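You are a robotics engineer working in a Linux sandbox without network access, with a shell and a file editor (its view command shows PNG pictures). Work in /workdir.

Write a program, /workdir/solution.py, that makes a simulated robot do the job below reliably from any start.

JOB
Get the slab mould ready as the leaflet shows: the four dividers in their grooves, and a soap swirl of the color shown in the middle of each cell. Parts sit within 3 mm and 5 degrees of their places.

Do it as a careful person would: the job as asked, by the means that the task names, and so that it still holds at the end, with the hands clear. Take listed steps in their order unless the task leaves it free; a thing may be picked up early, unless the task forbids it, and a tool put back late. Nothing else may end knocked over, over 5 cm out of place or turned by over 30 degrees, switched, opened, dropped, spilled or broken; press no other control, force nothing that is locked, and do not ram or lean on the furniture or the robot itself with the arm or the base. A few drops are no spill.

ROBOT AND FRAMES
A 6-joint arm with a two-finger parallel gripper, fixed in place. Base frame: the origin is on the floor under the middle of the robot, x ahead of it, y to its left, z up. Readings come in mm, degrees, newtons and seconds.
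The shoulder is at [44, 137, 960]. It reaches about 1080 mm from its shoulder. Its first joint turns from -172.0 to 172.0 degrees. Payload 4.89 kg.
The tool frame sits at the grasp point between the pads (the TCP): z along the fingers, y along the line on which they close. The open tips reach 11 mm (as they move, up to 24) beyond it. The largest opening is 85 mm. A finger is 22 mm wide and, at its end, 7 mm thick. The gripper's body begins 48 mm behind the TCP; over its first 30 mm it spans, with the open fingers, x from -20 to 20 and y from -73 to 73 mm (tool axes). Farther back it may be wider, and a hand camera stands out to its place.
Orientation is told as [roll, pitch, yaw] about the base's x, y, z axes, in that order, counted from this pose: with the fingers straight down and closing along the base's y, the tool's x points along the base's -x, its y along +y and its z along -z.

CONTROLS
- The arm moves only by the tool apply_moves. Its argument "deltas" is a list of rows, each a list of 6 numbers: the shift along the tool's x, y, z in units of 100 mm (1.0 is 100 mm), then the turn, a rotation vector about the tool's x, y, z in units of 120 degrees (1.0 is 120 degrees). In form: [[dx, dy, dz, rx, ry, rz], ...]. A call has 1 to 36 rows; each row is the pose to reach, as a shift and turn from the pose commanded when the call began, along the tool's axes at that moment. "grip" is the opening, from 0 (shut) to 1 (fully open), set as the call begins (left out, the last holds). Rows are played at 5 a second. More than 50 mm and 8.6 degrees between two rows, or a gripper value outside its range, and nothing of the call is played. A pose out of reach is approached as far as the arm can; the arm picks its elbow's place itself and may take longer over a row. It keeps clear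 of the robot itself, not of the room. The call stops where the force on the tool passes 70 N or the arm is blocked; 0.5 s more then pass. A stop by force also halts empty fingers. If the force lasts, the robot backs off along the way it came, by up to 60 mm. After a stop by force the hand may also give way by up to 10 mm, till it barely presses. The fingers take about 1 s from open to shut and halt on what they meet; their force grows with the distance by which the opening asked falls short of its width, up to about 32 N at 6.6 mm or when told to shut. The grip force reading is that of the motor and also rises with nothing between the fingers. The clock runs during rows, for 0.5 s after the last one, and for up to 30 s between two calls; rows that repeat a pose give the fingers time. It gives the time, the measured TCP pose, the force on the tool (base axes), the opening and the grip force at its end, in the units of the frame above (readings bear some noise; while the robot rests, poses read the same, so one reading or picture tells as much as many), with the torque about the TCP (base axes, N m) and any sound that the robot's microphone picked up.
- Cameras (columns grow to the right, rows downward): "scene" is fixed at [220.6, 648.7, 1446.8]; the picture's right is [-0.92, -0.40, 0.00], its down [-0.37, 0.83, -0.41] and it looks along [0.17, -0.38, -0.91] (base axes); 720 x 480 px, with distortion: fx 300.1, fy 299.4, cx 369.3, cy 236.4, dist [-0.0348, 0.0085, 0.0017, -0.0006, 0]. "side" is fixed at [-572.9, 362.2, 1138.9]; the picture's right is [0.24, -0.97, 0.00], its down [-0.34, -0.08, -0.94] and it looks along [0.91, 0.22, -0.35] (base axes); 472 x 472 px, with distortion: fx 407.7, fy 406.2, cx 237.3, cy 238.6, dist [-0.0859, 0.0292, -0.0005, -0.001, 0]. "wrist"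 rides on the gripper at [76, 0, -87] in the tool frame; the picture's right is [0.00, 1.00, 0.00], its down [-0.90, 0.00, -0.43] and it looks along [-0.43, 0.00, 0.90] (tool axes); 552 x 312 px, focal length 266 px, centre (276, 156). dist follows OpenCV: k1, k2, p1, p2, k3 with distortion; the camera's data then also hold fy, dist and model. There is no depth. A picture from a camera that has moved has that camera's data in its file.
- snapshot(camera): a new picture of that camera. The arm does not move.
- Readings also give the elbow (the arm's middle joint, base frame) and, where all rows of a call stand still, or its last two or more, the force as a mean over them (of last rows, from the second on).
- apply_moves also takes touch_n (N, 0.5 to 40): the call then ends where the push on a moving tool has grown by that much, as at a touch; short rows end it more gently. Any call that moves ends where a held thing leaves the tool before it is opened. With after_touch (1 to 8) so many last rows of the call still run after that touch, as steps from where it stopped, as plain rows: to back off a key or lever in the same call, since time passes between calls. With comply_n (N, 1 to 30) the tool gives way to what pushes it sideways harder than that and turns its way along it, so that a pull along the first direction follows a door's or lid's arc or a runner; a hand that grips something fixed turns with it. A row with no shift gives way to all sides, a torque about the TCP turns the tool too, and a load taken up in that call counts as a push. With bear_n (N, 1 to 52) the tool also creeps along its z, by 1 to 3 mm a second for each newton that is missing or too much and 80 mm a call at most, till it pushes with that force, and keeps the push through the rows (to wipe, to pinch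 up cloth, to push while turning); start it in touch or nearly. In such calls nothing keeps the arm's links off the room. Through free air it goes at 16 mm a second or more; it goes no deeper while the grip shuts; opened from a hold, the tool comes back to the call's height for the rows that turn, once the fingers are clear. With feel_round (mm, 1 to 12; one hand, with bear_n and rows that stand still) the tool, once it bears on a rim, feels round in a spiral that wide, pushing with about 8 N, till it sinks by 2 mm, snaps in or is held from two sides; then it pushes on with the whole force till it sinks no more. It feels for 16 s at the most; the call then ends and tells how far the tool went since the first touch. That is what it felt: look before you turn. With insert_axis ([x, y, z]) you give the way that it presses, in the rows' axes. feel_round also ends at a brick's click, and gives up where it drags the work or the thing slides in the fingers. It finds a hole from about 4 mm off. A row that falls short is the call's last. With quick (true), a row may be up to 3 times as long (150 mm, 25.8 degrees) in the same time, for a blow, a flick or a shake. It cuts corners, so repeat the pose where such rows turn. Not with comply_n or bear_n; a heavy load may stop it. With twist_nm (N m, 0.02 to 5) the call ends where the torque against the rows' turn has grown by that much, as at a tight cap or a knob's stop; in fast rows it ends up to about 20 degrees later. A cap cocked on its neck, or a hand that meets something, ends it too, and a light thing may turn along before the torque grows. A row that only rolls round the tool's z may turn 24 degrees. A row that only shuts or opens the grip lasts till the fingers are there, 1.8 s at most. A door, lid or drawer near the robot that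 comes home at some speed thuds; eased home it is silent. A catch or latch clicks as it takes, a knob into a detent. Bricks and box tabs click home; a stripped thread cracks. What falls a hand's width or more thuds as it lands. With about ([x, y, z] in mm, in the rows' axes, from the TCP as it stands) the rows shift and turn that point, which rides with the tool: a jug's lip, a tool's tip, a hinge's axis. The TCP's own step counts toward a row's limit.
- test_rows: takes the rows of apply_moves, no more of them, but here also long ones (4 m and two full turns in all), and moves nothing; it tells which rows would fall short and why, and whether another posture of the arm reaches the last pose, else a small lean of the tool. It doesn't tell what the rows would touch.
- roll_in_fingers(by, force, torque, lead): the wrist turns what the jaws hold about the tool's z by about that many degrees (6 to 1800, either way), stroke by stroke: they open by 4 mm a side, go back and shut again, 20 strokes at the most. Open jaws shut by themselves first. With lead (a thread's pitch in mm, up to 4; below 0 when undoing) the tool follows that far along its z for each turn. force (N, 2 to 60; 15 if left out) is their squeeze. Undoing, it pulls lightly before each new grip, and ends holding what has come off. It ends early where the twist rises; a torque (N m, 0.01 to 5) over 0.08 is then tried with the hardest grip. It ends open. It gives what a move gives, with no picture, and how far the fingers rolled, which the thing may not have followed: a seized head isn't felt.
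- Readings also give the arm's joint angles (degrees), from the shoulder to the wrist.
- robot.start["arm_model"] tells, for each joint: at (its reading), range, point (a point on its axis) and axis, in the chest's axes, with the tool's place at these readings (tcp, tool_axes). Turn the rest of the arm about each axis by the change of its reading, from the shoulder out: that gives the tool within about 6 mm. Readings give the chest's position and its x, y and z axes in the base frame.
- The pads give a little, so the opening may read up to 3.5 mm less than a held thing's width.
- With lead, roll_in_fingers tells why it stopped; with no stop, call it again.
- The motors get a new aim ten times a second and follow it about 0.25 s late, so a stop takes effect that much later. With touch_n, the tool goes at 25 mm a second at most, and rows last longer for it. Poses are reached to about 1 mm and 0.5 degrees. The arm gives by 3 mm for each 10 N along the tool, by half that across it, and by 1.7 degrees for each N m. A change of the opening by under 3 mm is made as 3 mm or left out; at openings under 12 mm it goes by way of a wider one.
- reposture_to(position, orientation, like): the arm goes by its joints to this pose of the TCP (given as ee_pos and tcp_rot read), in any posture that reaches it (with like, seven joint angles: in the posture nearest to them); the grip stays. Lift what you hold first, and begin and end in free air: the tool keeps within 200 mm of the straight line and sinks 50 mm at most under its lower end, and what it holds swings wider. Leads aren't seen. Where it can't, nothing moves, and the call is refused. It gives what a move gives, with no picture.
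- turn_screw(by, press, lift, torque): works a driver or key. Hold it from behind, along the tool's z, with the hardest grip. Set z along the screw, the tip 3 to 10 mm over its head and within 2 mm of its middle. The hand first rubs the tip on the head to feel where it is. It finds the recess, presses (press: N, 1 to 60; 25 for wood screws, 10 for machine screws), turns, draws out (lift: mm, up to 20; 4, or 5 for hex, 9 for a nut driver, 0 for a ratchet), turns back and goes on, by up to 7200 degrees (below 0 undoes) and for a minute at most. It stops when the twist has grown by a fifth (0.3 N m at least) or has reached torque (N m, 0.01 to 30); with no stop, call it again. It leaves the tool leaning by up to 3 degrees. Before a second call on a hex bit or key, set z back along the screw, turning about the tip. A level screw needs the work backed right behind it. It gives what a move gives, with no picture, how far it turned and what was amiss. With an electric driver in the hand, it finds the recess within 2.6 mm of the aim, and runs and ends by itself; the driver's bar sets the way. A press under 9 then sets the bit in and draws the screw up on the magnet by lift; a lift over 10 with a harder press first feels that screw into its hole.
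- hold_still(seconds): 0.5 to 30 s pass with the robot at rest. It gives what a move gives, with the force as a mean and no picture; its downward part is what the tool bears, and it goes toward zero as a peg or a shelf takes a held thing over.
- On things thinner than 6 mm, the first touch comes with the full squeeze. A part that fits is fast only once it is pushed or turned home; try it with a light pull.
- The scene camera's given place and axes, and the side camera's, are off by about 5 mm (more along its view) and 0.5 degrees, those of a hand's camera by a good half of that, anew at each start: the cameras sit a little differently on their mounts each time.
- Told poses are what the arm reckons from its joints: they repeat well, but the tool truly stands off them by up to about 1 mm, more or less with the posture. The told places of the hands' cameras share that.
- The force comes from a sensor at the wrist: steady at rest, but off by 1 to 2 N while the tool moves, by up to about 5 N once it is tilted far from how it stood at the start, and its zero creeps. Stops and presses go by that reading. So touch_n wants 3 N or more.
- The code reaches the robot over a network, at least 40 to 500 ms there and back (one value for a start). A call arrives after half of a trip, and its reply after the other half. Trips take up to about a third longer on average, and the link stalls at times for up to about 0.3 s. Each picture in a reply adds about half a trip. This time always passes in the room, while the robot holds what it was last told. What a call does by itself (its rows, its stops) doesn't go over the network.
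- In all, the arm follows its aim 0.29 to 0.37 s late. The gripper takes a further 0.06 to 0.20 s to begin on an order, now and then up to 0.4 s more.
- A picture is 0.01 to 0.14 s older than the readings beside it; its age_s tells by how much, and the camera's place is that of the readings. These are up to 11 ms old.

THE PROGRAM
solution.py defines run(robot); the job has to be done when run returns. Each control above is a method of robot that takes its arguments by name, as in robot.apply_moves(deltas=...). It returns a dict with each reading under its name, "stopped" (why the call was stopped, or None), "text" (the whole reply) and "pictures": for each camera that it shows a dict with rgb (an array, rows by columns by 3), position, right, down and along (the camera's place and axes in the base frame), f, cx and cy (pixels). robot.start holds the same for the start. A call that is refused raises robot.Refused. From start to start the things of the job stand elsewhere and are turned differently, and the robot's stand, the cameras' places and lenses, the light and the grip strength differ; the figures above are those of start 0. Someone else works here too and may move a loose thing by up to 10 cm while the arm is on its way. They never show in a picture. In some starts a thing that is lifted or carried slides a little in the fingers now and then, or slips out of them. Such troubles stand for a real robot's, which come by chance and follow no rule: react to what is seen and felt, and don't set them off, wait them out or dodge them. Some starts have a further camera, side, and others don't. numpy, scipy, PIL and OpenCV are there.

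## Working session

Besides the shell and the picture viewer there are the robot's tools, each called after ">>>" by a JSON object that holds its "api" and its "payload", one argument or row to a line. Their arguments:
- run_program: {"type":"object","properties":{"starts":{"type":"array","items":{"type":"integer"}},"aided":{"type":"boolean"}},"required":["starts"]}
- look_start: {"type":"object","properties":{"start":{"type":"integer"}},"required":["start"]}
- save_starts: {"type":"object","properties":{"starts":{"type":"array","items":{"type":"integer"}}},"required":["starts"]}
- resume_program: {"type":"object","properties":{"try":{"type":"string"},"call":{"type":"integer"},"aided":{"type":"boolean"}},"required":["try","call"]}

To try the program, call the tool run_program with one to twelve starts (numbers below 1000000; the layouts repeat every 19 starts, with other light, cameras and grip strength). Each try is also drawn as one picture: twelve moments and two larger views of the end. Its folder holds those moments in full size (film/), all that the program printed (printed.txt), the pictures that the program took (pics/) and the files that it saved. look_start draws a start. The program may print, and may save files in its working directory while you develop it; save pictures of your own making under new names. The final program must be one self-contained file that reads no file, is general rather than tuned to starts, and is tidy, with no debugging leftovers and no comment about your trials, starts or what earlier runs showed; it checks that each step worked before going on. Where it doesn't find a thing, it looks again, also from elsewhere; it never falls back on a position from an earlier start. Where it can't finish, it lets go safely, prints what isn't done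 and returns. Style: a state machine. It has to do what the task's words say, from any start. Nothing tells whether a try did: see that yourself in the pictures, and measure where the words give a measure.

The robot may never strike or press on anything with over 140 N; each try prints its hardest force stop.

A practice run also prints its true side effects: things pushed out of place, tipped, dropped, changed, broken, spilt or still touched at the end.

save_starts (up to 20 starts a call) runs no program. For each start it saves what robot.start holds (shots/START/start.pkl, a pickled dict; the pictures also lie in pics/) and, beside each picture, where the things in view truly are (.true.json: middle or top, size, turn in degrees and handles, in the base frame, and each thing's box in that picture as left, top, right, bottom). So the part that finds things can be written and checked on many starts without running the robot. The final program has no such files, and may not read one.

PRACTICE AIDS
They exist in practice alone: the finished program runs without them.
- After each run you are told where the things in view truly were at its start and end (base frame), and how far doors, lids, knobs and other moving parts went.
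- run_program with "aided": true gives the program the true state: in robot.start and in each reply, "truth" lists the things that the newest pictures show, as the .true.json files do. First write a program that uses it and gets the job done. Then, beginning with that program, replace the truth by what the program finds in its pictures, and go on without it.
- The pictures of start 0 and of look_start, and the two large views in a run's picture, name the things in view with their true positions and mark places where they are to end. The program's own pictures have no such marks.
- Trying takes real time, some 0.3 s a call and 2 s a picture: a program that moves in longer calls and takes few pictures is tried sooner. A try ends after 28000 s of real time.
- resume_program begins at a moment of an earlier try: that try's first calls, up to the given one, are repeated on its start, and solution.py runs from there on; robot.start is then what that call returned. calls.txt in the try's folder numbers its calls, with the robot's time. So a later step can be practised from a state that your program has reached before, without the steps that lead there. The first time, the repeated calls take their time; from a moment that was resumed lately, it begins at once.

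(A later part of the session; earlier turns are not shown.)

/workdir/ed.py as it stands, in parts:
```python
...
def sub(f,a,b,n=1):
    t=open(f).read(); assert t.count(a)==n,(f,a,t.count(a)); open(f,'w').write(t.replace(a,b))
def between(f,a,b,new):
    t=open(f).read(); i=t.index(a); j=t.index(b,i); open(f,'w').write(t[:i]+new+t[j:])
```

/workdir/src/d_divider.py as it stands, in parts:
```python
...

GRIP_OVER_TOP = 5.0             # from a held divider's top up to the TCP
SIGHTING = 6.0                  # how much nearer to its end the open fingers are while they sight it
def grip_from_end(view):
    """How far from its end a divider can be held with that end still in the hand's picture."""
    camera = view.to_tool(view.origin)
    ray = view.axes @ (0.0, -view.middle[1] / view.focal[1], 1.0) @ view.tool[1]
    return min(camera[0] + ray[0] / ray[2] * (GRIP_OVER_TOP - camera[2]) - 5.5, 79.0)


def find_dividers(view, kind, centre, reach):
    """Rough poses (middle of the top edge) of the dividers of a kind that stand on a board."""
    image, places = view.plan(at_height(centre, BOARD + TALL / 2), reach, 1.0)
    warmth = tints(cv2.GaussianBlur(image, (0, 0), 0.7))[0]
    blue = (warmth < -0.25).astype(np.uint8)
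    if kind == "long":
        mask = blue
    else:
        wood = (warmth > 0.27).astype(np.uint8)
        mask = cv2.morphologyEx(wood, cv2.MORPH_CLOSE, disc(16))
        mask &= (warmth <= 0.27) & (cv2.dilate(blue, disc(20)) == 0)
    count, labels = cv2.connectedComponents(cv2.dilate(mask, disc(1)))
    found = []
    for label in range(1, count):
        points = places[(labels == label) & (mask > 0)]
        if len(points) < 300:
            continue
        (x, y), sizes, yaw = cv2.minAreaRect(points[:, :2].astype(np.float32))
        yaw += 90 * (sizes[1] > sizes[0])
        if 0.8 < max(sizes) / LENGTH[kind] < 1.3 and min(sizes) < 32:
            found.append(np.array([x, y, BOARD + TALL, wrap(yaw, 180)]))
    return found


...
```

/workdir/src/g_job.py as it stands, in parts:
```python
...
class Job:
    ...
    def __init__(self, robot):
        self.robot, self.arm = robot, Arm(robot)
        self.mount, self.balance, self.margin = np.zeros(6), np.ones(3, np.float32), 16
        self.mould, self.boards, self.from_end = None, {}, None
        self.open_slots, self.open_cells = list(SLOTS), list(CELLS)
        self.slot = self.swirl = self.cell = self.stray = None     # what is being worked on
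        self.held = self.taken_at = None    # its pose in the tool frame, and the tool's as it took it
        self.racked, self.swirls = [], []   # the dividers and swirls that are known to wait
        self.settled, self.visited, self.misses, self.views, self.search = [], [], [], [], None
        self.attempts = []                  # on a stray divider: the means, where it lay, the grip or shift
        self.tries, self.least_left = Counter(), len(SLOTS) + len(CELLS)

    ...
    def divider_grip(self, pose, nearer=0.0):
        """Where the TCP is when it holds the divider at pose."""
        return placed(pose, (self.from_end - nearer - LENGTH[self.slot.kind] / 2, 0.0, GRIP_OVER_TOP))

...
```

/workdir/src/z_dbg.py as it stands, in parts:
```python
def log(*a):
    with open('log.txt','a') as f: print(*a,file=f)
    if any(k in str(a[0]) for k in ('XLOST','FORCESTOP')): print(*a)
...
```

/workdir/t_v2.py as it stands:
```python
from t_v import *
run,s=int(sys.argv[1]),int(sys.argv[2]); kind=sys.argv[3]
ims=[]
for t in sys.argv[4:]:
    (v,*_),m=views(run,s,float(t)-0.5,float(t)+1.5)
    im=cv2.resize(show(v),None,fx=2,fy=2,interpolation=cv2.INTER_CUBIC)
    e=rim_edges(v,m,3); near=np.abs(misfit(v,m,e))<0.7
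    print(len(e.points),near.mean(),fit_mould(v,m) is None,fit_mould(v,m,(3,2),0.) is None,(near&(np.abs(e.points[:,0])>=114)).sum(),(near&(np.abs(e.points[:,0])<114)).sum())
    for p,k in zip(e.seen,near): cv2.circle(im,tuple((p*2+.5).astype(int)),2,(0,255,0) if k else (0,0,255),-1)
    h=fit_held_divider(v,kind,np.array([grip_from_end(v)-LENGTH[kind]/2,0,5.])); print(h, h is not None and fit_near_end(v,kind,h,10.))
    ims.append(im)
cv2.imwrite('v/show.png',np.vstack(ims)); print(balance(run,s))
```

```bash
cd /workdir && sed -n 480,944p src/g_job.py
```

```text
            score, plate = sightings[-1][:2]
            if score > 0.25 and gap(plate.centre, centre) > 50:
                sightings[-1] = self.spot_stray(plate.centre)
            if sightings[-1][0] > 0.48:
                break
        score, plate, _, self.views = max(sightings, key=lambda sighting: sighting[0])
        if score < 0.36:
            return self.inspect
        self.stray = plate
        return self.scoop_divider if abs(plate.axes[2, 1]) > 0.95 else self.pick_divider

    def tried(self, means):
        """The attempts by one means that have left the stray divider where it is."""
        return [how for each, centre, how in self.attempts if each == means and gap(centre, self.stray.centre) < 10]

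    def hold(self, plate):
        """Notes how the divider, now shut in the fingers, lies in them."""
        place, axes = self.taken_at = self.arm.measured()
        along = plate.axes[:, 0] @ axes * [1, 0, 1]
        along, up = -np.sign(along[0]) * unit(along), plate.axes[:, 2] @ axes
        if self.arm.opening < 3 * THICK:
            up = np.cross(along, (0, 1, 0))
            up *= np.sign(up @ (plate.axes[:, 2] @ axes))
        self.held = Plate((plate.centre - place) @ axes * [1, 0, 1], np.c_[along, np.cross(up, along), up])

    def pick_divider(self):
        """Takes the stray divider from above, by its faces if it is steep and else by its edges."""
        arm, out = self.arm, self.bridge()[1]
        picks, drags, shoves = (self.tried(means) for means in ("pick", "drag", "shove"))

        def cost(grip):
            laying = np.sign(grip.axes[:, 1] @ self.stray.axes[:, 2]) * np.cross(out, UP)
            spin = abs(wrap(bearing(laying) - outward(grip.place))) if grip.width > THICK else 0.0
            return (grip.cost + 20 * max(self.clash(grip, self.views) - 1.5, 0)
                    + 0.05 * min(wrist_spin(*grip[:2]) + spin + 1e4 * (spin > 160), 1e4)
                    + 100 * sum(gap(grip.place, place) < 25 for place in picks))

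        grip = min(plate_grips(self.slot.kind, self.stray), key=cost)
        log('  pick',round(cost(grip)),grip.place,Arm.parameters(grip.place,grip.axes)[3:],grip[2:],round(self.clash(grip,self.views),1))  #DBG
        lead = len(picks) - len(drags) - len(shoves)
        if lead > 2 or self.clash(grip, self.views) > (3.5 if lead >= 0 else 9.0):
            flat = abs(self.stray.axes[2, 1]) > 0.8
            return self.drag_divider if flat and len(drags) <= len(shoves) else self.shove_divider
        way = grip.axes[:, 2]
        self.travel(grip.place - 45.0 * way, grip.axes, grip=grip.opening)
        if not arm.go((grip.place + 7.0 * way, grip.axes), step=2.0, touch_n=4.0):
            arm.shift(-1.0 * way)
        log('  reached',round((arm.place-grip.place)@way,1))  #DBG
        self.attempts.append(("pick", self.stray.centre, grip.place))
        if (arm.place - grip.place) @ way > -5:
            arm.set_grip(0.0)
            log('  shut',arm.opening)  #DBG
            self.hold(self.stray)
            if THICK < arm.opening < 3 * THICK:     # pinched aslant: it comes straight as it rises
                arm.shift(15.0 * UP, step=3.0, touch_n=8.0)
                log('  straightened',arm.opening)  #DBG
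            if self.holds(THICK) or 30 < arm.opening < TALL + 2.5:
                arm.shift(50.0 * UP, step=5.0, touch_n=12.0)
                upright = self.holds(THICK) and self.held.axes[2, 2] < 0
                return self.regrip_divider if upright else self.lay_divider
            arm.go(self.taken_at, step=3.0, touch_n=5.0)
            arm.set_grip(grip.opening)
        arm.shift(-45.0 * way, step=10.0)
        return self.seek_divider

    def hindrance(self, shift):
        """How much speaks against sliding the stray divider by shift: things in its way, and the table's edge."""
        plate, half = self.stray, LENGTH[self.slot.kind] / 2
        outline = np.array(list(product(np.linspace(-half, half, 15), [0], (-17, 17)))) @ plate.axes.T + plate.centre
        swept = np.concatenate([outline + part * shift for part in np.linspace(0.0, 1.0, 6)])
        blocked = (self.ground(swept, self.views) - swept[:, 2] > 1.0).reshape(6, -1)
        return 300 * (blocked[1:] & ~blocked[0]).mean() + max(-shift @ heading(outward(plate.centre)) - 15, 0)

    def drag_divider(self):
        """Slides a divider that lies flat to where the fingers have room beside it."""
        plate, along = self.stray, bearing(self.stray.axes[:, 0])
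        grips = [grip._replace(opening=grip.opening + 10) for grip in plate_grips(self.slot.kind, plate)
                 if grip.width > THICK and grip.axes[:, 0] @ plate.axes[:, 0] > 0]
        grips = sorted(grips, key=lambda grip: grip.cost)[:20]

        def cost(shift):
            beside = [self.clash(grip._replace(place=grip.place + shift), self.views) for grip in grips]
            return (self.hindrance(shift) + 5 * np.mean(np.sort(beside)[:3]) + 0.1 * np.hypot(*shift[:2])
                    + 100 * sum(angle_between(shift, other) < 50 for other in self.tried("drag")))

        shift = min((far * heading(along + yaw) for far in (20, 40, 70, 100, 140) for yaw in range(0, 360, 15)), key=cost)
        self.drag(plate.centre + THICK / 2 * UP, nearest_yaw(along + 90, outward(plate.centre)), shift)
        self.attempts.append(("drag", plate.centre, shift))
        self.stray = Plate(plate.centre + shift, None)
        return self.seek_divider

    def shove_divider(self):
        """Pushes the divider along by one of its ends, till some of it is clear of what it lies against."""
        arm, plate, far = self.arm, self.stray, 70.0

        def cost(choice):
            grip, way = choice
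            path = [grip._replace(place=grip.place + part * far * way) for part in (0.0, 0.5, 1.0)]
            return (grip.cost + 0.3 * self.hindrance(far * way) + 10 * sum(self.clash(each, self.views) for each in path)
                    + 1e3 * (not in_reach(*grip[:2])) + 60 * sum(gap(grip.place, p) < 9 for p in self.tried("shove")))

        grip, way = min(shoving_grips(self.slot.kind, plate), key=cost)
        log('  shove',round(cost((grip,way))),grip.place,way,grip.cost)  #DBG
        self.attempts.append(("shove", plate.centre, grip.place))
        self.travel(grip.place + 45.0 * UP, grip.axes, grip=0.0)
        if not arm.go((grip.place, grip.axes), step=3.0, touch_n=4.0):
            arm.shift(1.5 * UP)
        if arm.place[2] < grip.place[2] + 4:
            arm.shift(far * way, step=4.0, touch_n=4.0)
            arm.shift(-4.0 * way)
        log('  shoved',arm.place-grip.place)  #DBG
        self.stray = Plate(plate.centre + at_height(arm.place - grip.place, 0.0), None)
        arm.shift(45.0 * UP, step=10.0)
        return self.seek_divider

    def bridge(self):
        """Where a divider can lie across the mould: its middle, and the way for its top edge to point."""
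        u, v, _ = np.sum([slot.place for slot in self.open_slots], 0)
        u = u or local(self.mould, FIRST_AXIS)[0]
        height = max([0.0] + [slot.place[2] for slot in SLOTS if slot not in self.open_slots])
        return placed(self.mould, (0.0, np.copysign(12.0, -v), height + THICK / 2)), np.sign(u) * heading(self.mould[3])

    def lay_divider(self):
        """Lays the divider flat across the mould, where a finger can get under it."""
        arm, (middle, out) = self.arm, self.bridge()
        along = np.cross(out, UP)
        if self.holds(THICK):
            along, lean = heading(nearest_yaw(bearing(along), outward(middle))), -45.0 * np.sign(self.held.axes[2, 2])
        else:
            along *= np.sign(self.held.axes[1, 2])
            roll = -np.degrees(np.arcsin(self.held.axes[2, 2]))
            lean = roll - np.clip(roll, -12, 12)
        axes = tool_axes(bearing(along), np.cross(UP, out) * lean)
        place = middle - axes @ self.held.centre
        self.travel(place + 45.0 * UP, axes, step=20.0)
        if arm.opening < 1:
            return self.recover
        arm.go((place - 12.0 * UP, axes), step=2.0, touch_n=5.0)
        log('  laid',arm.place-place,arm.opening,lean)  #DBG
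        arm.set_grip(arm.opening + 14.0)
        arm.shift(-30.0 * axes[:, 2], step=6.0)
        self.stray, self.attempts = Plate(middle, None), []
        return self.seek_divider

    def scoop_divider(self):
        """Takes a divider that lies flat by its faces, if there is room for a finger under its top edge."""
        arm, plate = self.arm, self.stray
        if abs(plate.axes[2, 2]) < 0.14 and plate.centre[2] > RIM - 3:      # on the mould it lies level
            plate = Plate(plate.centre, turn(swing_between(plate.axes[:, 2], plate.axes[:, 2] * (1, 1, 0))) @ plate.axes)

        def cost(grip):
            beside = [grip._replace(place=grip.place + off * plate.axes[:, 0]) for off in (-5.0, 0.0, 5.0)]
            return (grip.cost + 20 * sum(self.clash(each, self.views) for each in beside)
                    + 30 * sum(gap(grip.place, place) < 12 for place in self.tried("scoop")))

        grip = min(scoop_grips(plate), key=cost)
        log('  scoop',round(min(cost(grip),9999)),grip.place,Arm.parameters(*grip[:2])[3:],self.clash(grip,self.views))  #DBG
        if cost(grip) > 150 or len(self.tried("scoop")) > 1:
            return self.pick_divider
        self.attempts.append(("scoop", plate.centre, grip.place))
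        normal, way, across = scoop_frame(plate)
        back = -40.0 * grip.axes[:, 2]
        self.travel(grip.place + back, grip.axes, grip=grip.opening)
        if arm.go((grip.place, grip.axes), step=2.0, touch_n=5.0):
            touching = grip.place + SCOOP_PLAY * across
            arm.go((touching, grip.axes), (touching + 13.0 * normal, grip.axes), step=2.5)
            arm.set_grip(0.0)
            log('  shut',arm.opening,arm.force)  #DBG
            if self.holds(THICK):
                along = plate.axes[:, 0]
                middle = plate.centre + arm.place - grip.place + 11.0 * way     # it slides down as it tips up
                self.hold(Plate(middle, np.c_[along, np.cross(-way, along), -way]))
                arm.shift(50.0 * UP, step=8.0)
                return self.regrip_divider
            arm.set_grip(grip.opening)
        arm.shift(back, step=8.0)
        return self.seek_divider

    # ---- states: swirls

    def note(self, seen, mould_too=False):
        """Adds swirls to those known to wait, but none out of reach or on the leaflet behind the mould."""
        for swirl in seen:
            behind, aside, _ = local(np.r_[self.mould[:3], outward(self.mould)], swirl.centre)
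            if (300 < gap(swirl.centre, FIRST_AXIS) < 1050 and (behind < 200 or abs(aside) > 0.75 * behind)
                    and (mould_too or not self.in_mould(swirl.centre, 10.0))):
                self.swirls = [s for s in self.swirls if gap(s.centre, swirl.centre) > 25] + [swirl]

    def sightings(self):
        """The loose swirls in one picture after another: of their board, round the mould, of everything."""
        board = self.boards["swirls"]
        for centre in (board, (board + self.mould) / 2, self.mould):
            for spin in (0.0, 80.0, -80.0):
                yaw = outward(centre) + spin
                view = self.look_from(at_height(centre, BOARD + 270.0) - 170.0 * heading(yaw), yaw, FULL_OPENING)
                yield find_swirls(view, centre, 260.0)
        for view in self.fixed_views():
            view.rgb *= colour_balance(view)
            yield find_swirls(view, self.mould, 550.0)

    def choose_swirl(self):
        """Picks the next swirl: strays in the mould in turn, else one for the farthest empty cell."""
        if not self.open_cells:
            return self.finish
        if "swirls" not in self.boards:
            self.find_board("swirls")
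        strays = [s for s in self.swirls if self.in_mould(s.centre, 25.0)]
        cells = self.free_cells({s.colour for s in self.swirls})
        if strays:
            # A swirl that is in place has to come out again if a stray is wedged in beside it.
            crowded = [s for s in self.settled if any(gap(s.centre, stray.centre) < 36 for stray in strays)]
            self.swirl = min(strays + crowded, key=lambda s: sum(
                s.colour == seen.colour and gap(s.centre, seen.centre) < 25 for seen in self.visited))
        elif cells and (self.search or len(self.swirls) >= len(self.open_cells)):
            self.swirl = min((s for s in self.swirls if s.colour == CELLS[cells[0]]),
                             key=lambda s: gap(s.centre, self.mould))
        else:
            return self.seek_swirls
        self.visited.append(self.swirl)
        self.swirls = [s for s in self.swirls if s is not self.swirl]
        self.settled = [s for s in self.settled if s is not self.swirl]
        return self.fetch_swirl

    def seek_swirls(self):
        self.search = self.search or self.sightings()
        seen = next(self.search, None)
        if seen is None:
            self.count("finding a swirl", 2)
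            self.search = None
            return self.inspect
        self.note(seen)
        log('  swirls',[(s.colour[0],*s.centre[:2].astype(int).tolist()) for s in self.swirls])  #DBG
        return self.choose_swirl

    def free_cells(self, colours):
        """The empty cells for these colours, the farthest first: no swirl is then carried over another."""
        cells = [cell for cell in self.open_cells if CELLS[cell] in colours
                 and not any(gap(placed(self.mould, cell), s.centre) < 36 for s in self.swirls)]
        return sorted(cells, key=lambda cell: -gap(placed(self.mould, cell), self.boards["swirls"]))

    def fetch_swirl(self):
        """Has a close look at the chosen swirl: one if it stands on its board, else from all round."""
        self.count("fetching a swirl", 90)
        rough, swirl = self.swirl, None
        if not self.in_mould(rough.centre, 25.0):
            yaw = outward(rough.centre)
            view = self.look_from(at_height(rough.centre, BOARD + 185.0) - 105.0 * heading(yaw), yaw, 60.0)
            swirl = fit_swirl(view, rough._replace(axis=UP), 22.0, tilts=(0.0, 22.0), least=0.82)
            seen = find_swirls(view, rough.centre, 130.0, [swirl] if swirl else [])
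            self.note(seen)
            if swirl is None and all(gap(s.centre, rough.centre) > 35 for s in seen):
                log('  swirl failed to show',rough.centre)  #DBG
                return self.choose_swirl
        if swirl is None:
            self.look_round(rough.centre, 215.0, *((85.0, 8.0) if self.in_mould(rough.centre, 25.0) else (140.0, 16.0)))
            beside = [s for s in self.swirls if gap(s.centre, rough.centre) < 55]
            exact = [standing_swirl(self.views, s) for s in beside]
            self.note([s for s in exact if s], mould_too=True)
            others = self.settled + [s for s in exact if s and gap(s.centre, rough.centre) > 15]
            swirl = standing_swirl(self.views, rough) or outlined_swirl(self.views, rough, others)
            dumps(self,rough)  #DBG
        log('  swirl',swirl and (swirl.colour,swirl.centre.round(1),round(angle_between(swirl.axis,UP),1)),[(t['name'][0],t['centre'],t['tilt'],round(wrap(t['yaw']-self.mould[3],90))) for t in self.truth if 'soap' in t['name'] and gap(t['centre'],rough.centre)<30])  #DBG
        self.swirls = [s for s in self.swirls if gap(s.centre, (swirl or rough).centre) > 25]
        if swirl is None or any(gap(swirl.centre, s.centre) < 5 and swirl.centre[2] < RIM for s in self.settled):
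            return self.choose_swirl
        cells = self.free_cells([swirl.colour])
        self.swirl, self.cell = swirl, cells[0] if cells else None
        for cell in cells:
            if self.is_in_place(swirl, cell):
                self.open_cells.remove(cell)
                return self.choose_swirl
        return self.take_swirl if cells or self.in_mould(swirl.centre, 25.0) else self.choose_swirl

    def is_in_place(self, swirl, cell):
        off = swirl.centre - placed(self.mould, cell)
        return swirl.colour == CELLS[cell] and np.hypot(*off[:2]) < 1.8 and abs(off[2]) < 6 and swirl.axis[2] > 0.98

    def take_swirl(self):
        arm, swirl = self.arm, self.swirl
        in_cell = self.in_mould(swirl.centre) and swirl.centre[2] < FLOOR + TALL + 3
        if in_cell and abs(swirl.axis[2]) < 0.25 and swirl.centre[2] < FLOOR + SWIRL_RADIUS + 4:
            swirl = swirl._replace(centre=at_height(swirl.centre, FLOOR + SWIRL_RADIUS))
        misses = [miss for miss in self.misses if gap(miss, swirl.centre) < 20]
        grip = min(swirl_grips(swirl), default=None, key=lambda grip: (
            grip.cost + 30 * self.clash(grip, swirls=False) + 10 * self.clash(grip)
            + in_cell * angle_between(grip.axes[:, 2], -UP) + 12 * sum(gap(grip.place, miss) < 1.5 for miss in misses)))
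        if grip is None:
            return self.choose_swirl
        log('  grip',grip.place.round(1),Arm.parameters(*grip[:2])[3:].round(1),grip.opening,round(grip.cost),round(self.clash(grip,swirls=False),1),round(self.clash(grip),1))  #DBG
        if in_cell and (len(misses) > (2 if self.clash(grip) < 12 else 0) or self.clash(grip, swirls=False) > 1):
            return self.drag_swirl
        self.travel(grip.place + 45.0 * UP, grip.axes, grip.place[2] + 60.0, grip=grip.opening, rest=2)
        arm.go((grip.place, grip.axes), step=3.0, touch_n=5.0)
        if arm.place[2] < grip.place[2] + 4:
            arm.set_grip(0.0)
            log('  shut',arm.opening)  #DBG
            if self.holds(SWIRL_TALL) or self.holds(2 * SWIRL_RADIUS):
                place, axes = self.taken_at = arm.measured()
                squarely = grip.width == 2 * SWIRL_RADIUS and self.holds(grip.width)
                axis = unit(swirl.axis @ axes * (1, 0, 1)) if squarely else np.array([0.0, 1.0, 0.0])
                self.held = Swirl(swirl.colour, (swirl.centre - place) @ axes * (1, 0, 1), axis)
                self.search = None
                arm.shift(35.0 * UP, step=10.0)
                return self.set_swirl if self.cell and angle_between(axis, -UP) < 10 else self.restand_swirl
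            arm.set_grip(grip.opening)
        log('  grasp failed',arm.opening,round(arm.place[2]-grip.place[2],1))  #DBG
        self.misses.append(grip.place)
        arm.shift(45.0 * UP, step=15.0)
        return self.fetch_swirl

    def drag_swirl(self):
        """Makes room round a swirl in a cell: slides it if it stands, else squares, rolls or tips it."""
        swirl, yaw = self.swirl, nearest_yaw(self.mould[3] + 90, outward(self.mould))
        cell = min((np.r_[placed(self.mould, cell), self.mould[3]] for cell in CELLS),
                   key=lambda cell: gap(cell, swirl.centre))
        here, on_floor, self.misses = local(cell, swirl.centre), swirl.centre[2] < FLOOR + 20, []
        goal = np.zeros(3)
        for other in self.swirls + self.settled:
            mate = local(cell, other.centre)[:2]
            if on_floor and (np.abs(mate) < CELL_HALF).all():
                # Of two in a cell, one goes into a corner and then the other to the middle of the far side.
                cornered = (np.abs(mate) > CELL_HALF - SWIRL_RADIUS - 6).all()
                goal[:2] = np.sign(here[:2] - mate) * (1.0 if cornered else 20.0, 13.0)
                if gap(goal, here) < (1.5 if abs(swirl.axis[2]) > 0.7 else 5.0):
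                    return self.inspect
        tries = self.count("freeing a swirl", 36)
        shift = 1.2 * at_height(placed(cell, goal) - swirl.centre, 0.0)
        top = at_height(swirl.centre, swirl_rims(swirl.centre, swirl.axis)[:, 2].max())
        twist = 0.0
        if on_floor and abs(swirl.axis[2]) < 0.7:
            along, across = heading(bearing(swirl.axis)), heading(bearing(swirl.axis) + 90)
            yaw = nearest_yaw(bearing(across), yaw)
            if tries % 4 and abs(wrap(cell[3] - yaw, 90)) > 15:
                twist, shift = 1.2 * wrap(cell[3] - yaw, 90), 0.5 * shift
            elif tries % 4 and abs(shift @ across) > 5:
                shift = np.clip(2 * shift @ across, -20, 20) * across
            else:
                shift = np.copysign(32.0, shift @ along) * along
                top += 3.0 * unit(shift)
        room = CELL_HALF - 1.0 - np.abs(turn(UP * (yaw - cell[3]))[:2, :2]) @ (11.0, FINGER_THICK)
        start, end = (placed(cell, np.clip(local(cell, point), np.r_[-room, 0], np.r_[room, TALL]))
                      for point in (top, top + shift))
        self.drag(start, yaw, end - start, twist)
        return self.inspect

    def holding_pose(self, centre, yaw):
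        """The tool pose that has the held swirl at centre, as nearly upright as the hand may lean."""
        lean = 0.0 if abs(self.held.axis[1]) > 0.9 else np.clip(upright_lean(self.held.axis), -60.0, 40.0)
        axes = tool_axes(yaw, leaning(yaw, lean))
        return centre - axes @ self.held.centre, axes

    def measure_held_swirl(self, view):
        guess = Swirl(None, view.from_tool(self.held.centre), view.tool[1] @ self.held.axis)
        swirl = fit_swirl(view, guess, 12.0, tilts=(0.0, 15.0), slack=0.3)
        log('  in hand',self.held.centre.round(1),swirl and (view.to_tool(swirl.centre).round(1),round(angle_between(swirl.axis,guess.axis),1)),self.arm.opening,dbg(self,'swirl'))  #DBG
        if swirl and (np.linalg.norm(swirl.centre - guess.centre) > 2.5 or angle_between(swirl.axis, guess.axis) > 4):
            self.held = Swirl(self.held.colour, view.to_tool(swirl.centre), swirl.axis @ view.tool[1])

    def lower_swirl(self, place, axes):
        """Lowers the held swirl till it touches; tells whether that was at about this tool pose."""
        arm = self.arm
        arm.go((at_height(place, max(arm.place[2], place[2] + 50.0)), axes), (place + 50.0 * UP, axes), step=20.0, rest=0)
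        if arm.go((place + 5.0 * UP, axes), step=4.0, touch_n=5.0):
            arm.shift(-17.0 * UP, step=1.0, touch_n=3.0)
        log('  lowered',(arm.place-place).round(1),arm.opening)  #DBG
        return abs(arm.place[2] - place[2]) < 9 and arm.opening > 15

    def release_swirl(self):
        self.arm.set_grip(self.arm.opening + 8.0)
        self.arm.shift(45.0 * UP, step=15.0)

    def restand_swirl(self):
        """Puts the held swirl on a free place of its board, nearer to upright, to take it anew."""
        arm = self.arm
        self.count("standing a swirl up", 12)

        def cost(grip):
            spot = grip.place + grip.axes @ self.held.centre
            room = min([gap(spot, s.centre) for s in self.swirls] + [gap(spot, miss) + 25 for miss in self.misses] + [60])
            return (0.1 * gap(spot, FIRST_AXIS) + 0.1 * wrist_spin(*grip[:2]) - 3 * room + 10 * self.clash(grip)
                    + cramping(*grip[:2]))

        spots = placed(self.boards["swirls"], [(x, y, 14.0) for x in range(-75, 76, 25) for y in range(-90, 91, 30)])
        grip = min((Grip(*self.holding_pose(spot, outward(spot) + spin), 38.0, 30.0, 0.0)
                    for spot in spots for spin in range(-120, 121, 30)), key=cost)
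        spot = grip.place + grip.axes @ self.held.centre
        log('  restand',spot,Arm.parameters(*grip[:2])[3:])  #DBG
        self.travel(at_height(grip.place, CARRY_SWIRL), grip.axes, CARRY_SWIRL, step=30.0)
        if arm.opening < 15:
            return self.lose_swirl
        if not self.lower_swirl(*grip[:2]):
            self.misses.append(spot)
            return self.restand_swirl
        self.release_swirl()
        self.swirl = Swirl(self.held.colour, at_height(spot, BOARD + SWIRL_TALL / 2), UP)
        if self.cell is None:
            self.note([self.swirl])
            return self.inspect
        return self.fetch_swirl

    def set_swirl(self):
        """Carries the held swirl to its cell and stands it in the middle."""
        arm = self.arm
        tries = self.count("setting a swirl", 20)
        yaw = nearest_yaw(self.mould[3] + 90, outward(self.mould))
        place, axes = self.holding_pose(placed(self.mould, self.cell), yaw)
        self.travel(at_height(place, CARRY_SWIRL), axes, CARRY_SWIRL, step=30.0)
        if not self.holds(2 * SWIRL_RADIUS):
            return self.lose_swirl
        arm.go((at_height(place, RIM + 100.0), axes), step=20.0)
        view, before = self.look(), self.mould
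        if not self.track_mould(view):
            self.refind_mould()
        if gap(before, self.mould) > 8 or not self.holds(2 * SWIRL_RADIUS):
            return self.set_swirl
        self.measure_held_swirl(view)
        if angle_between(self.held.axis, -UP) > 20:
            return self.restand_swirl
        middle = placed(self.mould, self.cell)
        if not self.lower_swirl(*self.holding_pose(middle, nearest_yaw(self.mould[3] + 90, yaw))):
            log('  lowering failed')  #DBG
            if tries % 2 and self.holds(2 * SWIRL_RADIUS):
                return self.set_swirl
            self.cell = None
            return self.restand_swirl if self.holds(2 * SWIRL_RADIUS) else self.lose_swirl
        swirl = fit_swirl(self.look(), Swirl(None, middle, UP), 12.0, slack=0.3)
        log('  standing',swirl and ((swirl.centre-middle).round(1),round(angle_between(swirl.axis,UP),1)))  #DBG
        if swirl and gap(swirl.centre, middle) > 1.2:
            there = arm.place + at_height(middle - swirl.centre, 3.0)
            arm.go((arm.place + 3.0 * UP, arm.axes), (there, arm.axes), step=2.0, touch_n=5.0)
            arm.shift(-7.0 * UP, step=1.0, touch_n=3.0)
        self.release_swirl()
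        return self.inspect

    def lose_swirl(self):
        """Goes on without the swirl that has left the fingers; it is found like any other."""
        log('  LOST swirl',self.arm.place)  #DBG
        self.arm.shift(30.0 * UP, step=10.0)
        return self.inspect

    # ---- states: the end

    def finish(self):
        verdict(self)  #DBG
        print("The mould is ready: four dividers and nine swirls are in place.")

    def give_up(self, reason):
        """Puts what the hand holds back where it was taken, clears the hand and says what is left."""
        arm = self.arm
        try:
            if arm.opening > 1.5 and arm.reply["grasp_force"] > 3 and self.taken_at:
                place, axes = self.taken_at
                self.travel(place + 45.0 * UP, axes, step=20.0)
                arm.go((place - 5.0 * UP, axes), step=2.0, touch_n=4.0)
                arm.set_grip(arm.opening + 10.0)
            arm.go((at_height(arm.place, max(arm.place[2], RIM + 120.0)), arm.axes), step=15.0, touch_n=15.0)
        except self.robot.Refused as refusal:
            print(f"The hand could not be cleared: {refusal}")
        print(f"Not finished, as {reason}. Still to be put in: {len(self.open_slots)} dividers, "
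              f"and swirls {[CELLS[cell] for cell in self.open_cells]}.")


def run(robot):
    np.set_printoptions(precision=2,suppress=True,linewidth=170)  #DBG
    Job(robot).run()
```

```bash
cd /workdir && cat src/e_swirl.py; sed -n 160,218p src/g_job.py
```

```text
# ---------------------------------------------------------------- swirls

Swirl = namedtuple("Swirl", "colour centre axis")
SPIRAL_START, SPIRAL_PITCH, SPIRAL_TURNS = 1.95, 4.08, 2.5
HUES = {"red": (-30.0, 25.0), "yellow": (25.0, 80.0), "green": (80.0, 180.0)}


def swirl_rims(centre, axis):
    ring = SWIRL_RADIUS * np.array([heading(yaw) for yaw in range(0, 360, 12)])
    rims = np.r_[ring + SWIRL_TALL / 2 * UP, ring - SWIRL_TALL / 2 * UP]
    return centre + rims @ turn(swing_between(UP, axis)).T


def colour_masks(rgb):
    """Where a picture shows soap of each colour, glare and white spiral included."""
    warmth, redness = tints(cv2.blur(rgb, (5, 5)))
    yellowness = warmth - redness
    masks = {"red": redness > 0.17 + 1.2 * np.abs(yellowness),
             "yellow": (yellowness > 0.22) & (redness > 0.0) & (redness < 0.31 * yellowness),
             "green": (redness < -0.08) & (yellowness > 0.03)}
    return {colour: cv2.morphologyEx(cv2.erode(mask.astype(np.uint8), disc(1)), cv2.MORPH_CLOSE, disc(3))
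            for colour, mask in masks.items()}


def mask_without(view, mask, swirls):
    for swirl in swirls:
        outline = cv2.convexHull(view.project(swirl_rims(swirl.centre, swirl.axis)).astype(np.int32))
        cv2.fillPoly(mask, [outline], 0)
        cv2.polylines(mask, [outline], True, 0, 7)
    return mask


def spiral_model():
    """Points on a swirl's top, and how white the spiral makes each."""
    ticks = np.arange(-13.6, 13.7, 0.8)
    points = np.array([(x, y, 0.0) for x in ticks for y in ticks if np.hypot(x, y) < 13.7])
    t = np.linspace(0, SPIRAL_TURNS, 900)
    line = (SPIRAL_START + SPIRAL_PITCH * t)[:, None] * np.c_[
        np.cos(2 * np.pi * t), np.sin(2 * np.pi * t), 0 * t]
    off = np.linalg.norm(points[:, None] - line, axis=2).min(1)
    return points, np.exp(-off ** 2 / 2)


SPIRAL_POINTS, SPIRAL_WHITE = spiral_model()


def spiral_scores(view, top, axis, reach):
    """Maps of the plane through top: likeness to the spiral, its spin, and each pixel's place."""
    face, step = turn(swing_between(UP, axis)), 0.7
    ticks = np.arange(-int((reach + 13) / step), int((reach + 13) / step) + 1) * step
    x, y = np.meshgrid(ticks, ticks)
    places = np.stack([x, y, 0 * x], -1) @ face.T + top
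    uv = view.project(places).astype(np.float32)
    white = np.log(cv2.remap(view.rgb[..., 2], uv[..., 0], uv[..., 1], cv2.INTER_LINEAR,
                             borderMode=cv2.BORDER_CONSTANT, borderValue=np.nan) + 30)
    white = np.nan_to_num(white - cv2.GaussianBlur(white, (9, 9), 2.5)).astype(np.float32)
    x, y = np.meshgrid(np.arange(-18, 19) * step, np.arange(-18, 19) * step)
    r = np.hypot(x, y)
    window = ((r > 2) & (r < 11.5)).astype(np.float32)
    wave = window * np.exp(1j * (2 * np.pi * (r - SPIRAL_START) / SPIRAL_PITCH - np.arctan2(y, x)))
    reply = cv2.filter2D(white, -1, wave.real) + 1j * cv2.filter2D(white, -1, wave.imag)
    power = np.maximum(cv2.filter2D(white * white, -1, window), 0) + 2e-4 * window.sum()
    score = np.abs(reply) / np.sqrt(power * window.sum() / 2)
    score[np.linalg.norm(places - top, axis=2) > reach] = 0
    return score, -np.degrees(np.angle(reply)), places


def spiral_match(view, top, axis, reach):
    """The best likeness to the spiral in the plane through top: (score, place, face's axes)."""
    score, spin, places = spiral_scores(view, top, axis, reach)
    best = np.unravel_index(score.argmax(), score.shape)
    return float(score[best]), places[best], turn(swing_between(UP, axis)) @ turn(UP * spin[best])


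def summits(score, least, radius):
    """The (row, column) of a map's peaks over least, no two within radius."""
    score, found = score.astype(np.float32), []
    while score.max() > least:
        found.append(np.unravel_index(score.argmax(), score.shape))
        cv2.circle(score, (int(found[-1][1]), int(found[-1][0])), radius, 0.0, -1)
    return found


def find_swirls(view, centre, reach, known=()):
    """Rough places of swirls other than the known: spirals, and patches of soap colour without one."""
    found = []
    for axis in (UP, -UP):
        score, _, places = spiral_scores(view, at_height(centre, BOARD + SWIRL_TALL), axis, reach)
        found += [Swirl(paint_colour(view, places[spot], UP), places[spot] - UP * SWIRL_TALL / 2, UP)
                  for spot in summits(score, 0.6, 40) if all(gap(places[spot], s.centre) > 25 for s in found)]
    found = [swirl for swirl in found if all(gap(swirl.centre, other.centre) > 15 for other in known)]
    places = view.plan(at_height(centre, BOARD + SWIRL_TALL / 2), reach, 1.0)[1]
    uv = view.project(places).astype(np.float32)
    for colour, mask in colour_masks(view.rgb).items():
        mask = mask_without(view, mask, [*found, *known]).astype(np.float32)
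        patches = cv2.remap(mask, uv[..., 0], uv[..., 1], cv2.INTER_LINEAR)
        _, labels, sizes, _ = cv2.connectedComponentsWithStats((patches > 0.5).astype(np.uint8))
        patches *= (labels == 0) | (sizes[labels, cv2.CC_STAT_AREA] < 4500)
        found += [Swirl(colour, places[spot], UP)
                  for spot in summits(cv2.GaussianBlur(patches, (0, 0), 9.0), 0.33, 32)]
    return found


def fit_spiral(view, top, face, slack):
    """Refines a spiral's pose; its height may change by about slack. Gives likeness, top, axis."""
    model = (SPIRAL_WHITE - SPIRAL_WHITE.mean()) / SPIRAL_WHITE.std()
    ray = unit(top - view.origin)
    frame = turn(swing_between(UP, -ray))

    def posed(x):
        return top + frame @ x[:3], turn(4 * x[3:]) @ face

    def shades(x):
        place, axes = posed(x)
        uv = view.project(SPIRAL_POINTS @ axes.T + place)
        return map_coordinates(view.rgb[..., 2], uv.T[::-1], order=1, cval=np.nan)

    shown = np.isfinite(shades(np.zeros(6)))
    if shown.mean() < 0.6:
        return 0.0, top, face[:, 2]
    ramp = np.linalg.qr(np.c_[SPIRAL_POINTS[shown, :2], np.ones(shown.sum())])[0]

    def levelled(values):
        values = np.nan_to_num(values[shown] - np.nanmean(values[shown]))
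        return unit(values - ramp @ (ramp.T @ values) + 1e-9)

    wanted = levelled(model)
    x = least_squares(lambda x: np.r_[levelled(shades(x)) - wanted, 0.03 * x[2] / slack],
                      np.zeros(6), max_nfev=30, jac="3-point").x
    place, axes = posed(x)
    return float(levelled(shades(x)) @ wanted), place, axes[:, 2]


def fit_swirl(view, guess, reach, tilts=(0.0,), slack=5.0, least=0.6):
    """The swirl near guess, from the spiral on its nearer end, or None; tilts are tried all round.

    The spiral runs through the soap, so it looks mirrored on the lower end."""
    end = np.sign(guess.axis @ (view.origin - guess.centre)) * SWIRL_TALL / 2
    tried = [turn(swing_between(UP, guess.axis)) @ turn(tilt * heading(yaw)) @ UP
             for tilt in tilts for yaw in (range(0, 360, 45) if tilt else (0,))]
    matches = sorted((spiral_match(view, guess.centre + end * guess.axis, axis, reach) for axis in tried),
                     key=lambda match: -match[0])
    fits = [fit_spiral(view, place, face, slack) for score, place, face in matches[:3] if score > 0.4]
    fits = [fit for fit in fits if angle_between(fit[2], guess.axis) < max(tilts) + 22]
    if not fits:
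        return None
    likeness, top, axis = max(fits, key=lambda fit: fit[0])
    fit_swirl.l=likeness  #DBG
    this_way, mirrored = (spiral_match(view, top, way, 3.0)[0] for way in (axis, -axis))
    if likeness < least or mirrored > this_way:
        return None
    return Swirl(paint_colour(view, top, axis), top - end * axis, axis)


def paint_colour(view, top, axis):
    """The soap colour that most of a swirl's end has."""
    r, g, b = np.nan_to_num(view.colours(SPIRAL_POINTS @ turn(swing_between(UP, axis)).T + top)).T
    chroma = 2 * r - g - b + 1j * np.sqrt(3) * (g - b)
    hue = np.angle(chroma, deg=True)
    return max(HUES, key=lambda colour: np.abs(chroma) ** 2 @ ((HUES[colour][0] < hue) & (hue < HUES[colour][1])))


def standing_swirl(views, rough):
    """A swirl that stands on either end near rough, from its spiral in several views, or None."""
    for axis in (UP, -UP):
        guess = Swirl(None, at_height(rough.centre, FLOOR + SWIRL_TALL / 2), axis)
        fits = [fit_swirl(view, guess, 11.0, least=0.82) for view in views]
        fits = [fit for fit in fits if fit and fit.colour == rough.colour]
        if len(fits) > 1 and np.ptp([fit.centre for fit in fits], axis=0).max() < 4:
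            centre, axis = np.median([fit[1:] for fit in fits], 0)
            return Swirl(rough.colour, centre, unit(axis))
    return None


def outlined_swirl(views, rough, others):
    """A swirl that lies in any way near rough, from its outline in several views, or None."""
    others = [other for other in others if other.colour == rough.colour]
    masks = [mask_without(view, colour_masks(view.rgb)[rough.colour], others) for view in views]
    ticks = np.arange(-46.0, 47.0, 2.0)
    places = np.stack(np.meshgrid(ticks + rough.centre[0], ticks + rough.centre[1],
                                  np.arange(TABLE + 11.0, RIM + 38.0, 3.0)), -1).reshape(-1, 3)
    cover = np.mean([map_coordinates(cv2.GaussianBlur(mask.astype(np.float32), (0, 0), 10.0),
                                     view.project(places).T[::-1], order=1) for view, mask in zip(views, masks)], 0)
    if cover.max() < 0.35:
        return None
    centre = places[np.argmax(cover - 0.006 * np.linalg.norm((places - rough.centre)[:, :2], axis=1))]

    ways = np.array([heading(yaw)[:2] for yaw in range(0, 360, 10)]).T
    outlines = []
    for view, mask in zip(views, masks):
        pixels = np.argwhere(mask)[:, ::-1]
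        near = 20.0 * view.focal[0] / ((centre - view.origin) @ view.axes[:, 2])
        pixels = pixels[np.linalg.norm(pixels - view.project(centre), axis=1) < 1.15 * near]
        if len(pixels) > 150:
            outlines.append((view, (pixels @ ways).max(0) + 0.5))
    if len(outlines) < 2:
        return None

    def misfits(x, start):
        rims = swirl_rims(x[:3], turn(3 * x[3:]) @ start)
        over = np.concatenate([seen - (view.project(rims) @ ways).max(0) for view, seen in outlines])
        return np.r_[np.where(over > 0, over, 0.5 * over), 0.01 * x[3:]]

    def likeness(centre, axis):
        """How well the spirals on the ends bear out a pose."""
        facing = [unit(view.origin - centre) @ axis for view in views]
        return sum(spiral_match(view, centre + np.sign(f) * SWIRL_TALL / 2 * axis, axis, 3.0)[0] ** 2
                   for view, f in zip(views, facing) if abs(f) > 0.2)

    fits = []
    for start in [UP] + [unit(heading(yaw) + (0.2 if yaw % 60 else 1.3) * UP) for yaw in range(0, 360, 30)]:
        fit = least_squares(misfits, np.r_[centre, 0, 0, 0], args=(start,), loss="cauchy", f_scale=0.7, max_nfev=40)
        axis = turn(3 * fit.x[3:]) @ start
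        fits += [(fit.cost / len(outlines) - 2 * likeness(fit.x[:3], way), Swirl(rough.colour, fit.x[:3], way))
                 for way in (axis, -axis)]
    swirl = min(fits, key=lambda fit: fit[0])[1]
    squarest = max(views, key=lambda view: abs(unit(view.origin - swirl.centre) @ swirl.axis))
    return (abs(swirl.axis[2]) > 0.5 and fit_swirl(squarest, swirl, 4.0, slack=3.0)) or swirl

    # ---- states: getting ready

    def survey(self):
        guesses = []
        for name, picture in self.robot.start["pictures"].items():
            if name != "wrist":
                view = View(picture)
                guesses += find_mould(view, at_height(WORKSPACE, RIM), 600.0, count=2)
                self.boards = find_boards(view, WORKSPACE, 600.0) | self.boards
        guesses = [pose for _, pose in sorted(guesses, key=lambda guess: -guess[0])]
        sight = self.search_mould(guesses[:3] + self.sweep())
        self.mount, self.mould, _ = calibrate([sight])
        self.balance = colour_balance(sight[0])
        return self.calibrate_camera

    def calibrate_camera(self):
        self.count("calibrating the hand's camera", 4)
        ahead, sights = nearest_yaw(self.mould[3], outward(self.mould), 90.0), []
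        for spin, height, back, aside in ((0, 290, 110, 80), (0, 180, 125, 0), (0, 290, 110, -80),
                                          (-80, 190, 130, 0), (80, 190, 130, 0)):
            yaw = ahead + spin
            view = self.look_from(self.mould[:3] + height * UP - back * heading(yaw)
                                  + aside * heading(yaw + 90), yaw)
            fit = fit_mould(view, self.mould)
            if fit is None:
                self.refind_mould()
                return self.calibrate_camera
            sights.append((view, *fit))
        mount, self.mould, worst = calibrate(sights)
        log('  calibrated',mount.round(2),self.mould.round(2),round(worst,2),self.balance)  #DBG
        if worst > 0.6:
            return self.calibrate_camera
        self.mount, self.margin, self.from_end = mount, 4, grip_from_end(view)
        log('  from_end',self.from_end)  #DBG
        return self.inspect

    def inspect(self):
        """Looks into the mould, notes what is in place and picks the next step."""
        yaw = nearest_yaw(self.mould[3] + 90, outward(self.mould))
        before = self.mould
        view = self.look_from(self.mould[:3] + 230.0 * UP - 90.0 * heading(yaw), yaw, FULL_OPENING)
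        if not self.track_mould(view):
            self.refind_mould()
            return self.inspect
        if gap(before, self.mould) > 8 or abs(before[3] - self.mould[3]) > 8:
            return self.inspect
        self.open_cells, self.settled = [], []
        for cell, colour in CELLS.items():
            swirl = fit_swirl(view, Swirl(colour, placed(self.mould, cell), UP), 6.0, slack=0.3)
            if swirl and (cell==self.cell or gap(swirl.centre, placed(self.mould, cell)) > 1.8): log('  cell',cell[:2],swirl.colour,(swirl.centre-placed(self.mould, cell)).round(1),round(angle_between(swirl.axis,UP),1),round(fit_swirl.l,2))  #DBG
            if swirl and self.is_in_place(swirl, cell):
                self.settled.append(swirl)
            else:
                self.open_cells.append(cell)
        # A stray swirl may hide a divider, so these are checked before the swirls and after them.
        if self.open_slots or not self.open_cells:
            self.open_slots = [s for s in SLOTS if not is_seated(view, s, self.mould)]
        self.book_progress()
```

```bash
cd /workdir && cat ed.py && python3 - <<'EOF'
from ed import *
between(D,'GRIP_OVER_TOP = 5.0','def find_dividers','''# The grip is near enough to a divider's end for the hand's camera to see that end, and far enough
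# from it for the fingers on a short divider to come down between the long ones.
GRIP_FROM_END = 77.5
GRIP_OVER_TOP = 5.0             # from a held divider's top up to the TCP
SIGHTING = 6.0                  # how much nearer to its end the open fingers are while they sight it


''')
sub(G,'self.mould, self.boards, self.from_end = None, {}, None','self.mould, self.boards = None, {}')
sub(G,'''        self.mount, self.margin, self.from_end = mount, 4, grip_from_end(view)
        log('  from_end',self.from_end)  #DBG
''','''        self.mount, self.margin = mount, 4
''')
sub(G,'self.from_end - nearer','GRIP_FROM_END - nearer')
EOF
sed -n 1,16p src/d_divider.py; grep -n "from_end" src/*.py; sed -i 's/grip_from_end(v)/GRIP_FROM_END/' t_v2.py; grep -n -B3 -A1 "failed to show" runs/033_start43/log.txt | cut -c1-200 | head -80; cat t_in.py
```

```text
G='/workdir/src/g_job.py'; F='/workdir/src/f_grips.py'; E='/workdir/src/e_swirl.py'; D='/workdir/src/d_divider.py'; S='/workdir/src/d_stray.py'; A='/workdir/src/f_arm.py'; H='/workdir/src/a_head.py'; B='/workdir/src/b_view.py'; C='/workdir/src/c_mould.py'
def sub(f,a,b,n=1):
    t=open(f).read(); assert t.count(a)==n,(f,a,t.count(a)); open(f,'w').write(t.replace(a,b))
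def between(f,a,b,new):
    t=open(f).read(); i=t.index(a); j=t.index(b,i); open(f,'w').write(t[:i]+new+t[j:])

# ---------------------------------------------------------------- dividers

# The grip is near enough to a divider's end for the hand's camera to see that end, and far enough
# from it for the fingers on a short divider to come down between the long ones.
GRIP_FROM_END = 77.5
GRIP_OVER_TOP = 5.0             # from a held divider's top up to the TCP
SIGHTING = 6.0                  # how much nearer to its end the open fingers are while they sight it


def find_dividers(view, kind, centre, reach):
    """Rough poses (middle of the top edge) of the dividers of a kind that stand on a board."""
    image, places = view.plan(at_height(centre, BOARD + TALL / 2), reach, 1.0)
    warmth = tints(cv2.GaussianBlur(image, (0, 0), 0.7))[0]
    blue = (warmth < -0.25).astype(np.uint8)
    if kind == "long":
87-  cell (0.0, -60.0) red [-0.3  0.5 -0.1] 2.3 0.97
88-STATE choose_swirl 326.4
89-STATE fetch_swirl 326.4
90:  swirl failed to show [781.45 198.93 757.  ]
91-STATE choose_swirl 329.7
92-STATE fetch_swirl 329.7
93:  swirl failed to show [762.45 172.93 757.  ]
94-STATE choose_swirl 331.7
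95-STATE fetch_swirl 331.7
96:  swirl failed to show [815.45 238.93 757.  ]
97-STATE choose_swirl 334.1
--
164-  cell (74.0, 60.0) green [-0.3  0.6 -0. ] 0.4 0.98
165-STATE choose_swirl 570.7
166-STATE fetch_swirl 570.7
167:  swirl failed to show [790.46 212.82 757.  ]
168-STATE choose_swirl 574.1
169-STATE fetch_swirl 574.1
170:  swirl failed to show [771.46 186.82 757.  ]
171-STATE choose_swirl 576.1
172-STATE fetch_swirl 576.1
173:  swirl failed to show [815.46 240.82 757.  ]
174-STATE choose_swirl 578.3
175-STATE fetch_swirl 578.3
176:  swirl failed to show [744.28 138.68 757.  ]
177-STATE choose_swirl 580.9
178-STATE fetch_swirl 580.9
179:  swirl failed to show [815.28 138.68 757.  ]
180-STATE choose_swirl 583.1
181-STATE fetch_swirl 583.1
182:  swirl failed to show [901.46 184.82 757.  ]
183-STATE choose_swirl 585.6
184-STATE fetch_swirl 585.6
185:  swirl failed to show [945.28 169.68 757.  ]
186-STATE choose_swirl 587.8
# show the snapshots between two times with what find_swirls makes of them: run start t0 t1
from dev import *
run,s=int(sys.argv[1]),int(sys.argv[2]); t0,t1=float(sys.argv[3]),float(sys.argv[4])
mount,mould,bal=info(run,s)
cp,_,_=callpics(run,s); bal=balance(run,s); print(bal)
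ims=[]
for l in open(f'runs/{run:03d}_start{s}/calls.txt'):
    w=l.split()
    if 'snapshot' in l and t0<=float(w[1])<=t1:
        p=pic((run,s),cp[int(w[0])])
        v=HandView(p,mount,bal.astype(np.float32),float(sys.argv[5+len(ims)]) if len(sys.argv)>5+len(ims) else 85.,4)
        f=fit_mould(v,mould); m=f[0] if f else mould
        im=show(v)
        sw=find_swirls(v,m,200.)
        print(w[1],cp[int(w[0])],[(x.colour[0],local(m,x.centre)[:2].round().tolist()) for x in sw])
        mk=np.zeros_like(im)
        for c,k in colour_masks(v.rgb).items(): mk[k>0]={'red':(0,0,255),'green':(0,255,0),'yellow':(0,255,255)}[c]
        ims.append(np.hstack([im,mk]))
cv2.imwrite('v/show.png',cv2.resize(np.vstack(ims),None,fx=1.4,fy=1.4))
```

```bash
cd /workdir && python3 t_in.py 33 43 321 331 30 85 60 | tail -5
```

```text
[1.02 0.99 0.99]
326.7 196 [('r', [-0.0, -60.0]), ('y', [75.0, -60.0]), ('g', [-76.0, -60.0]), ('y', [2.0, 217.0]), ('y', [-30.0, 215.0])]
329.8 198 []
```

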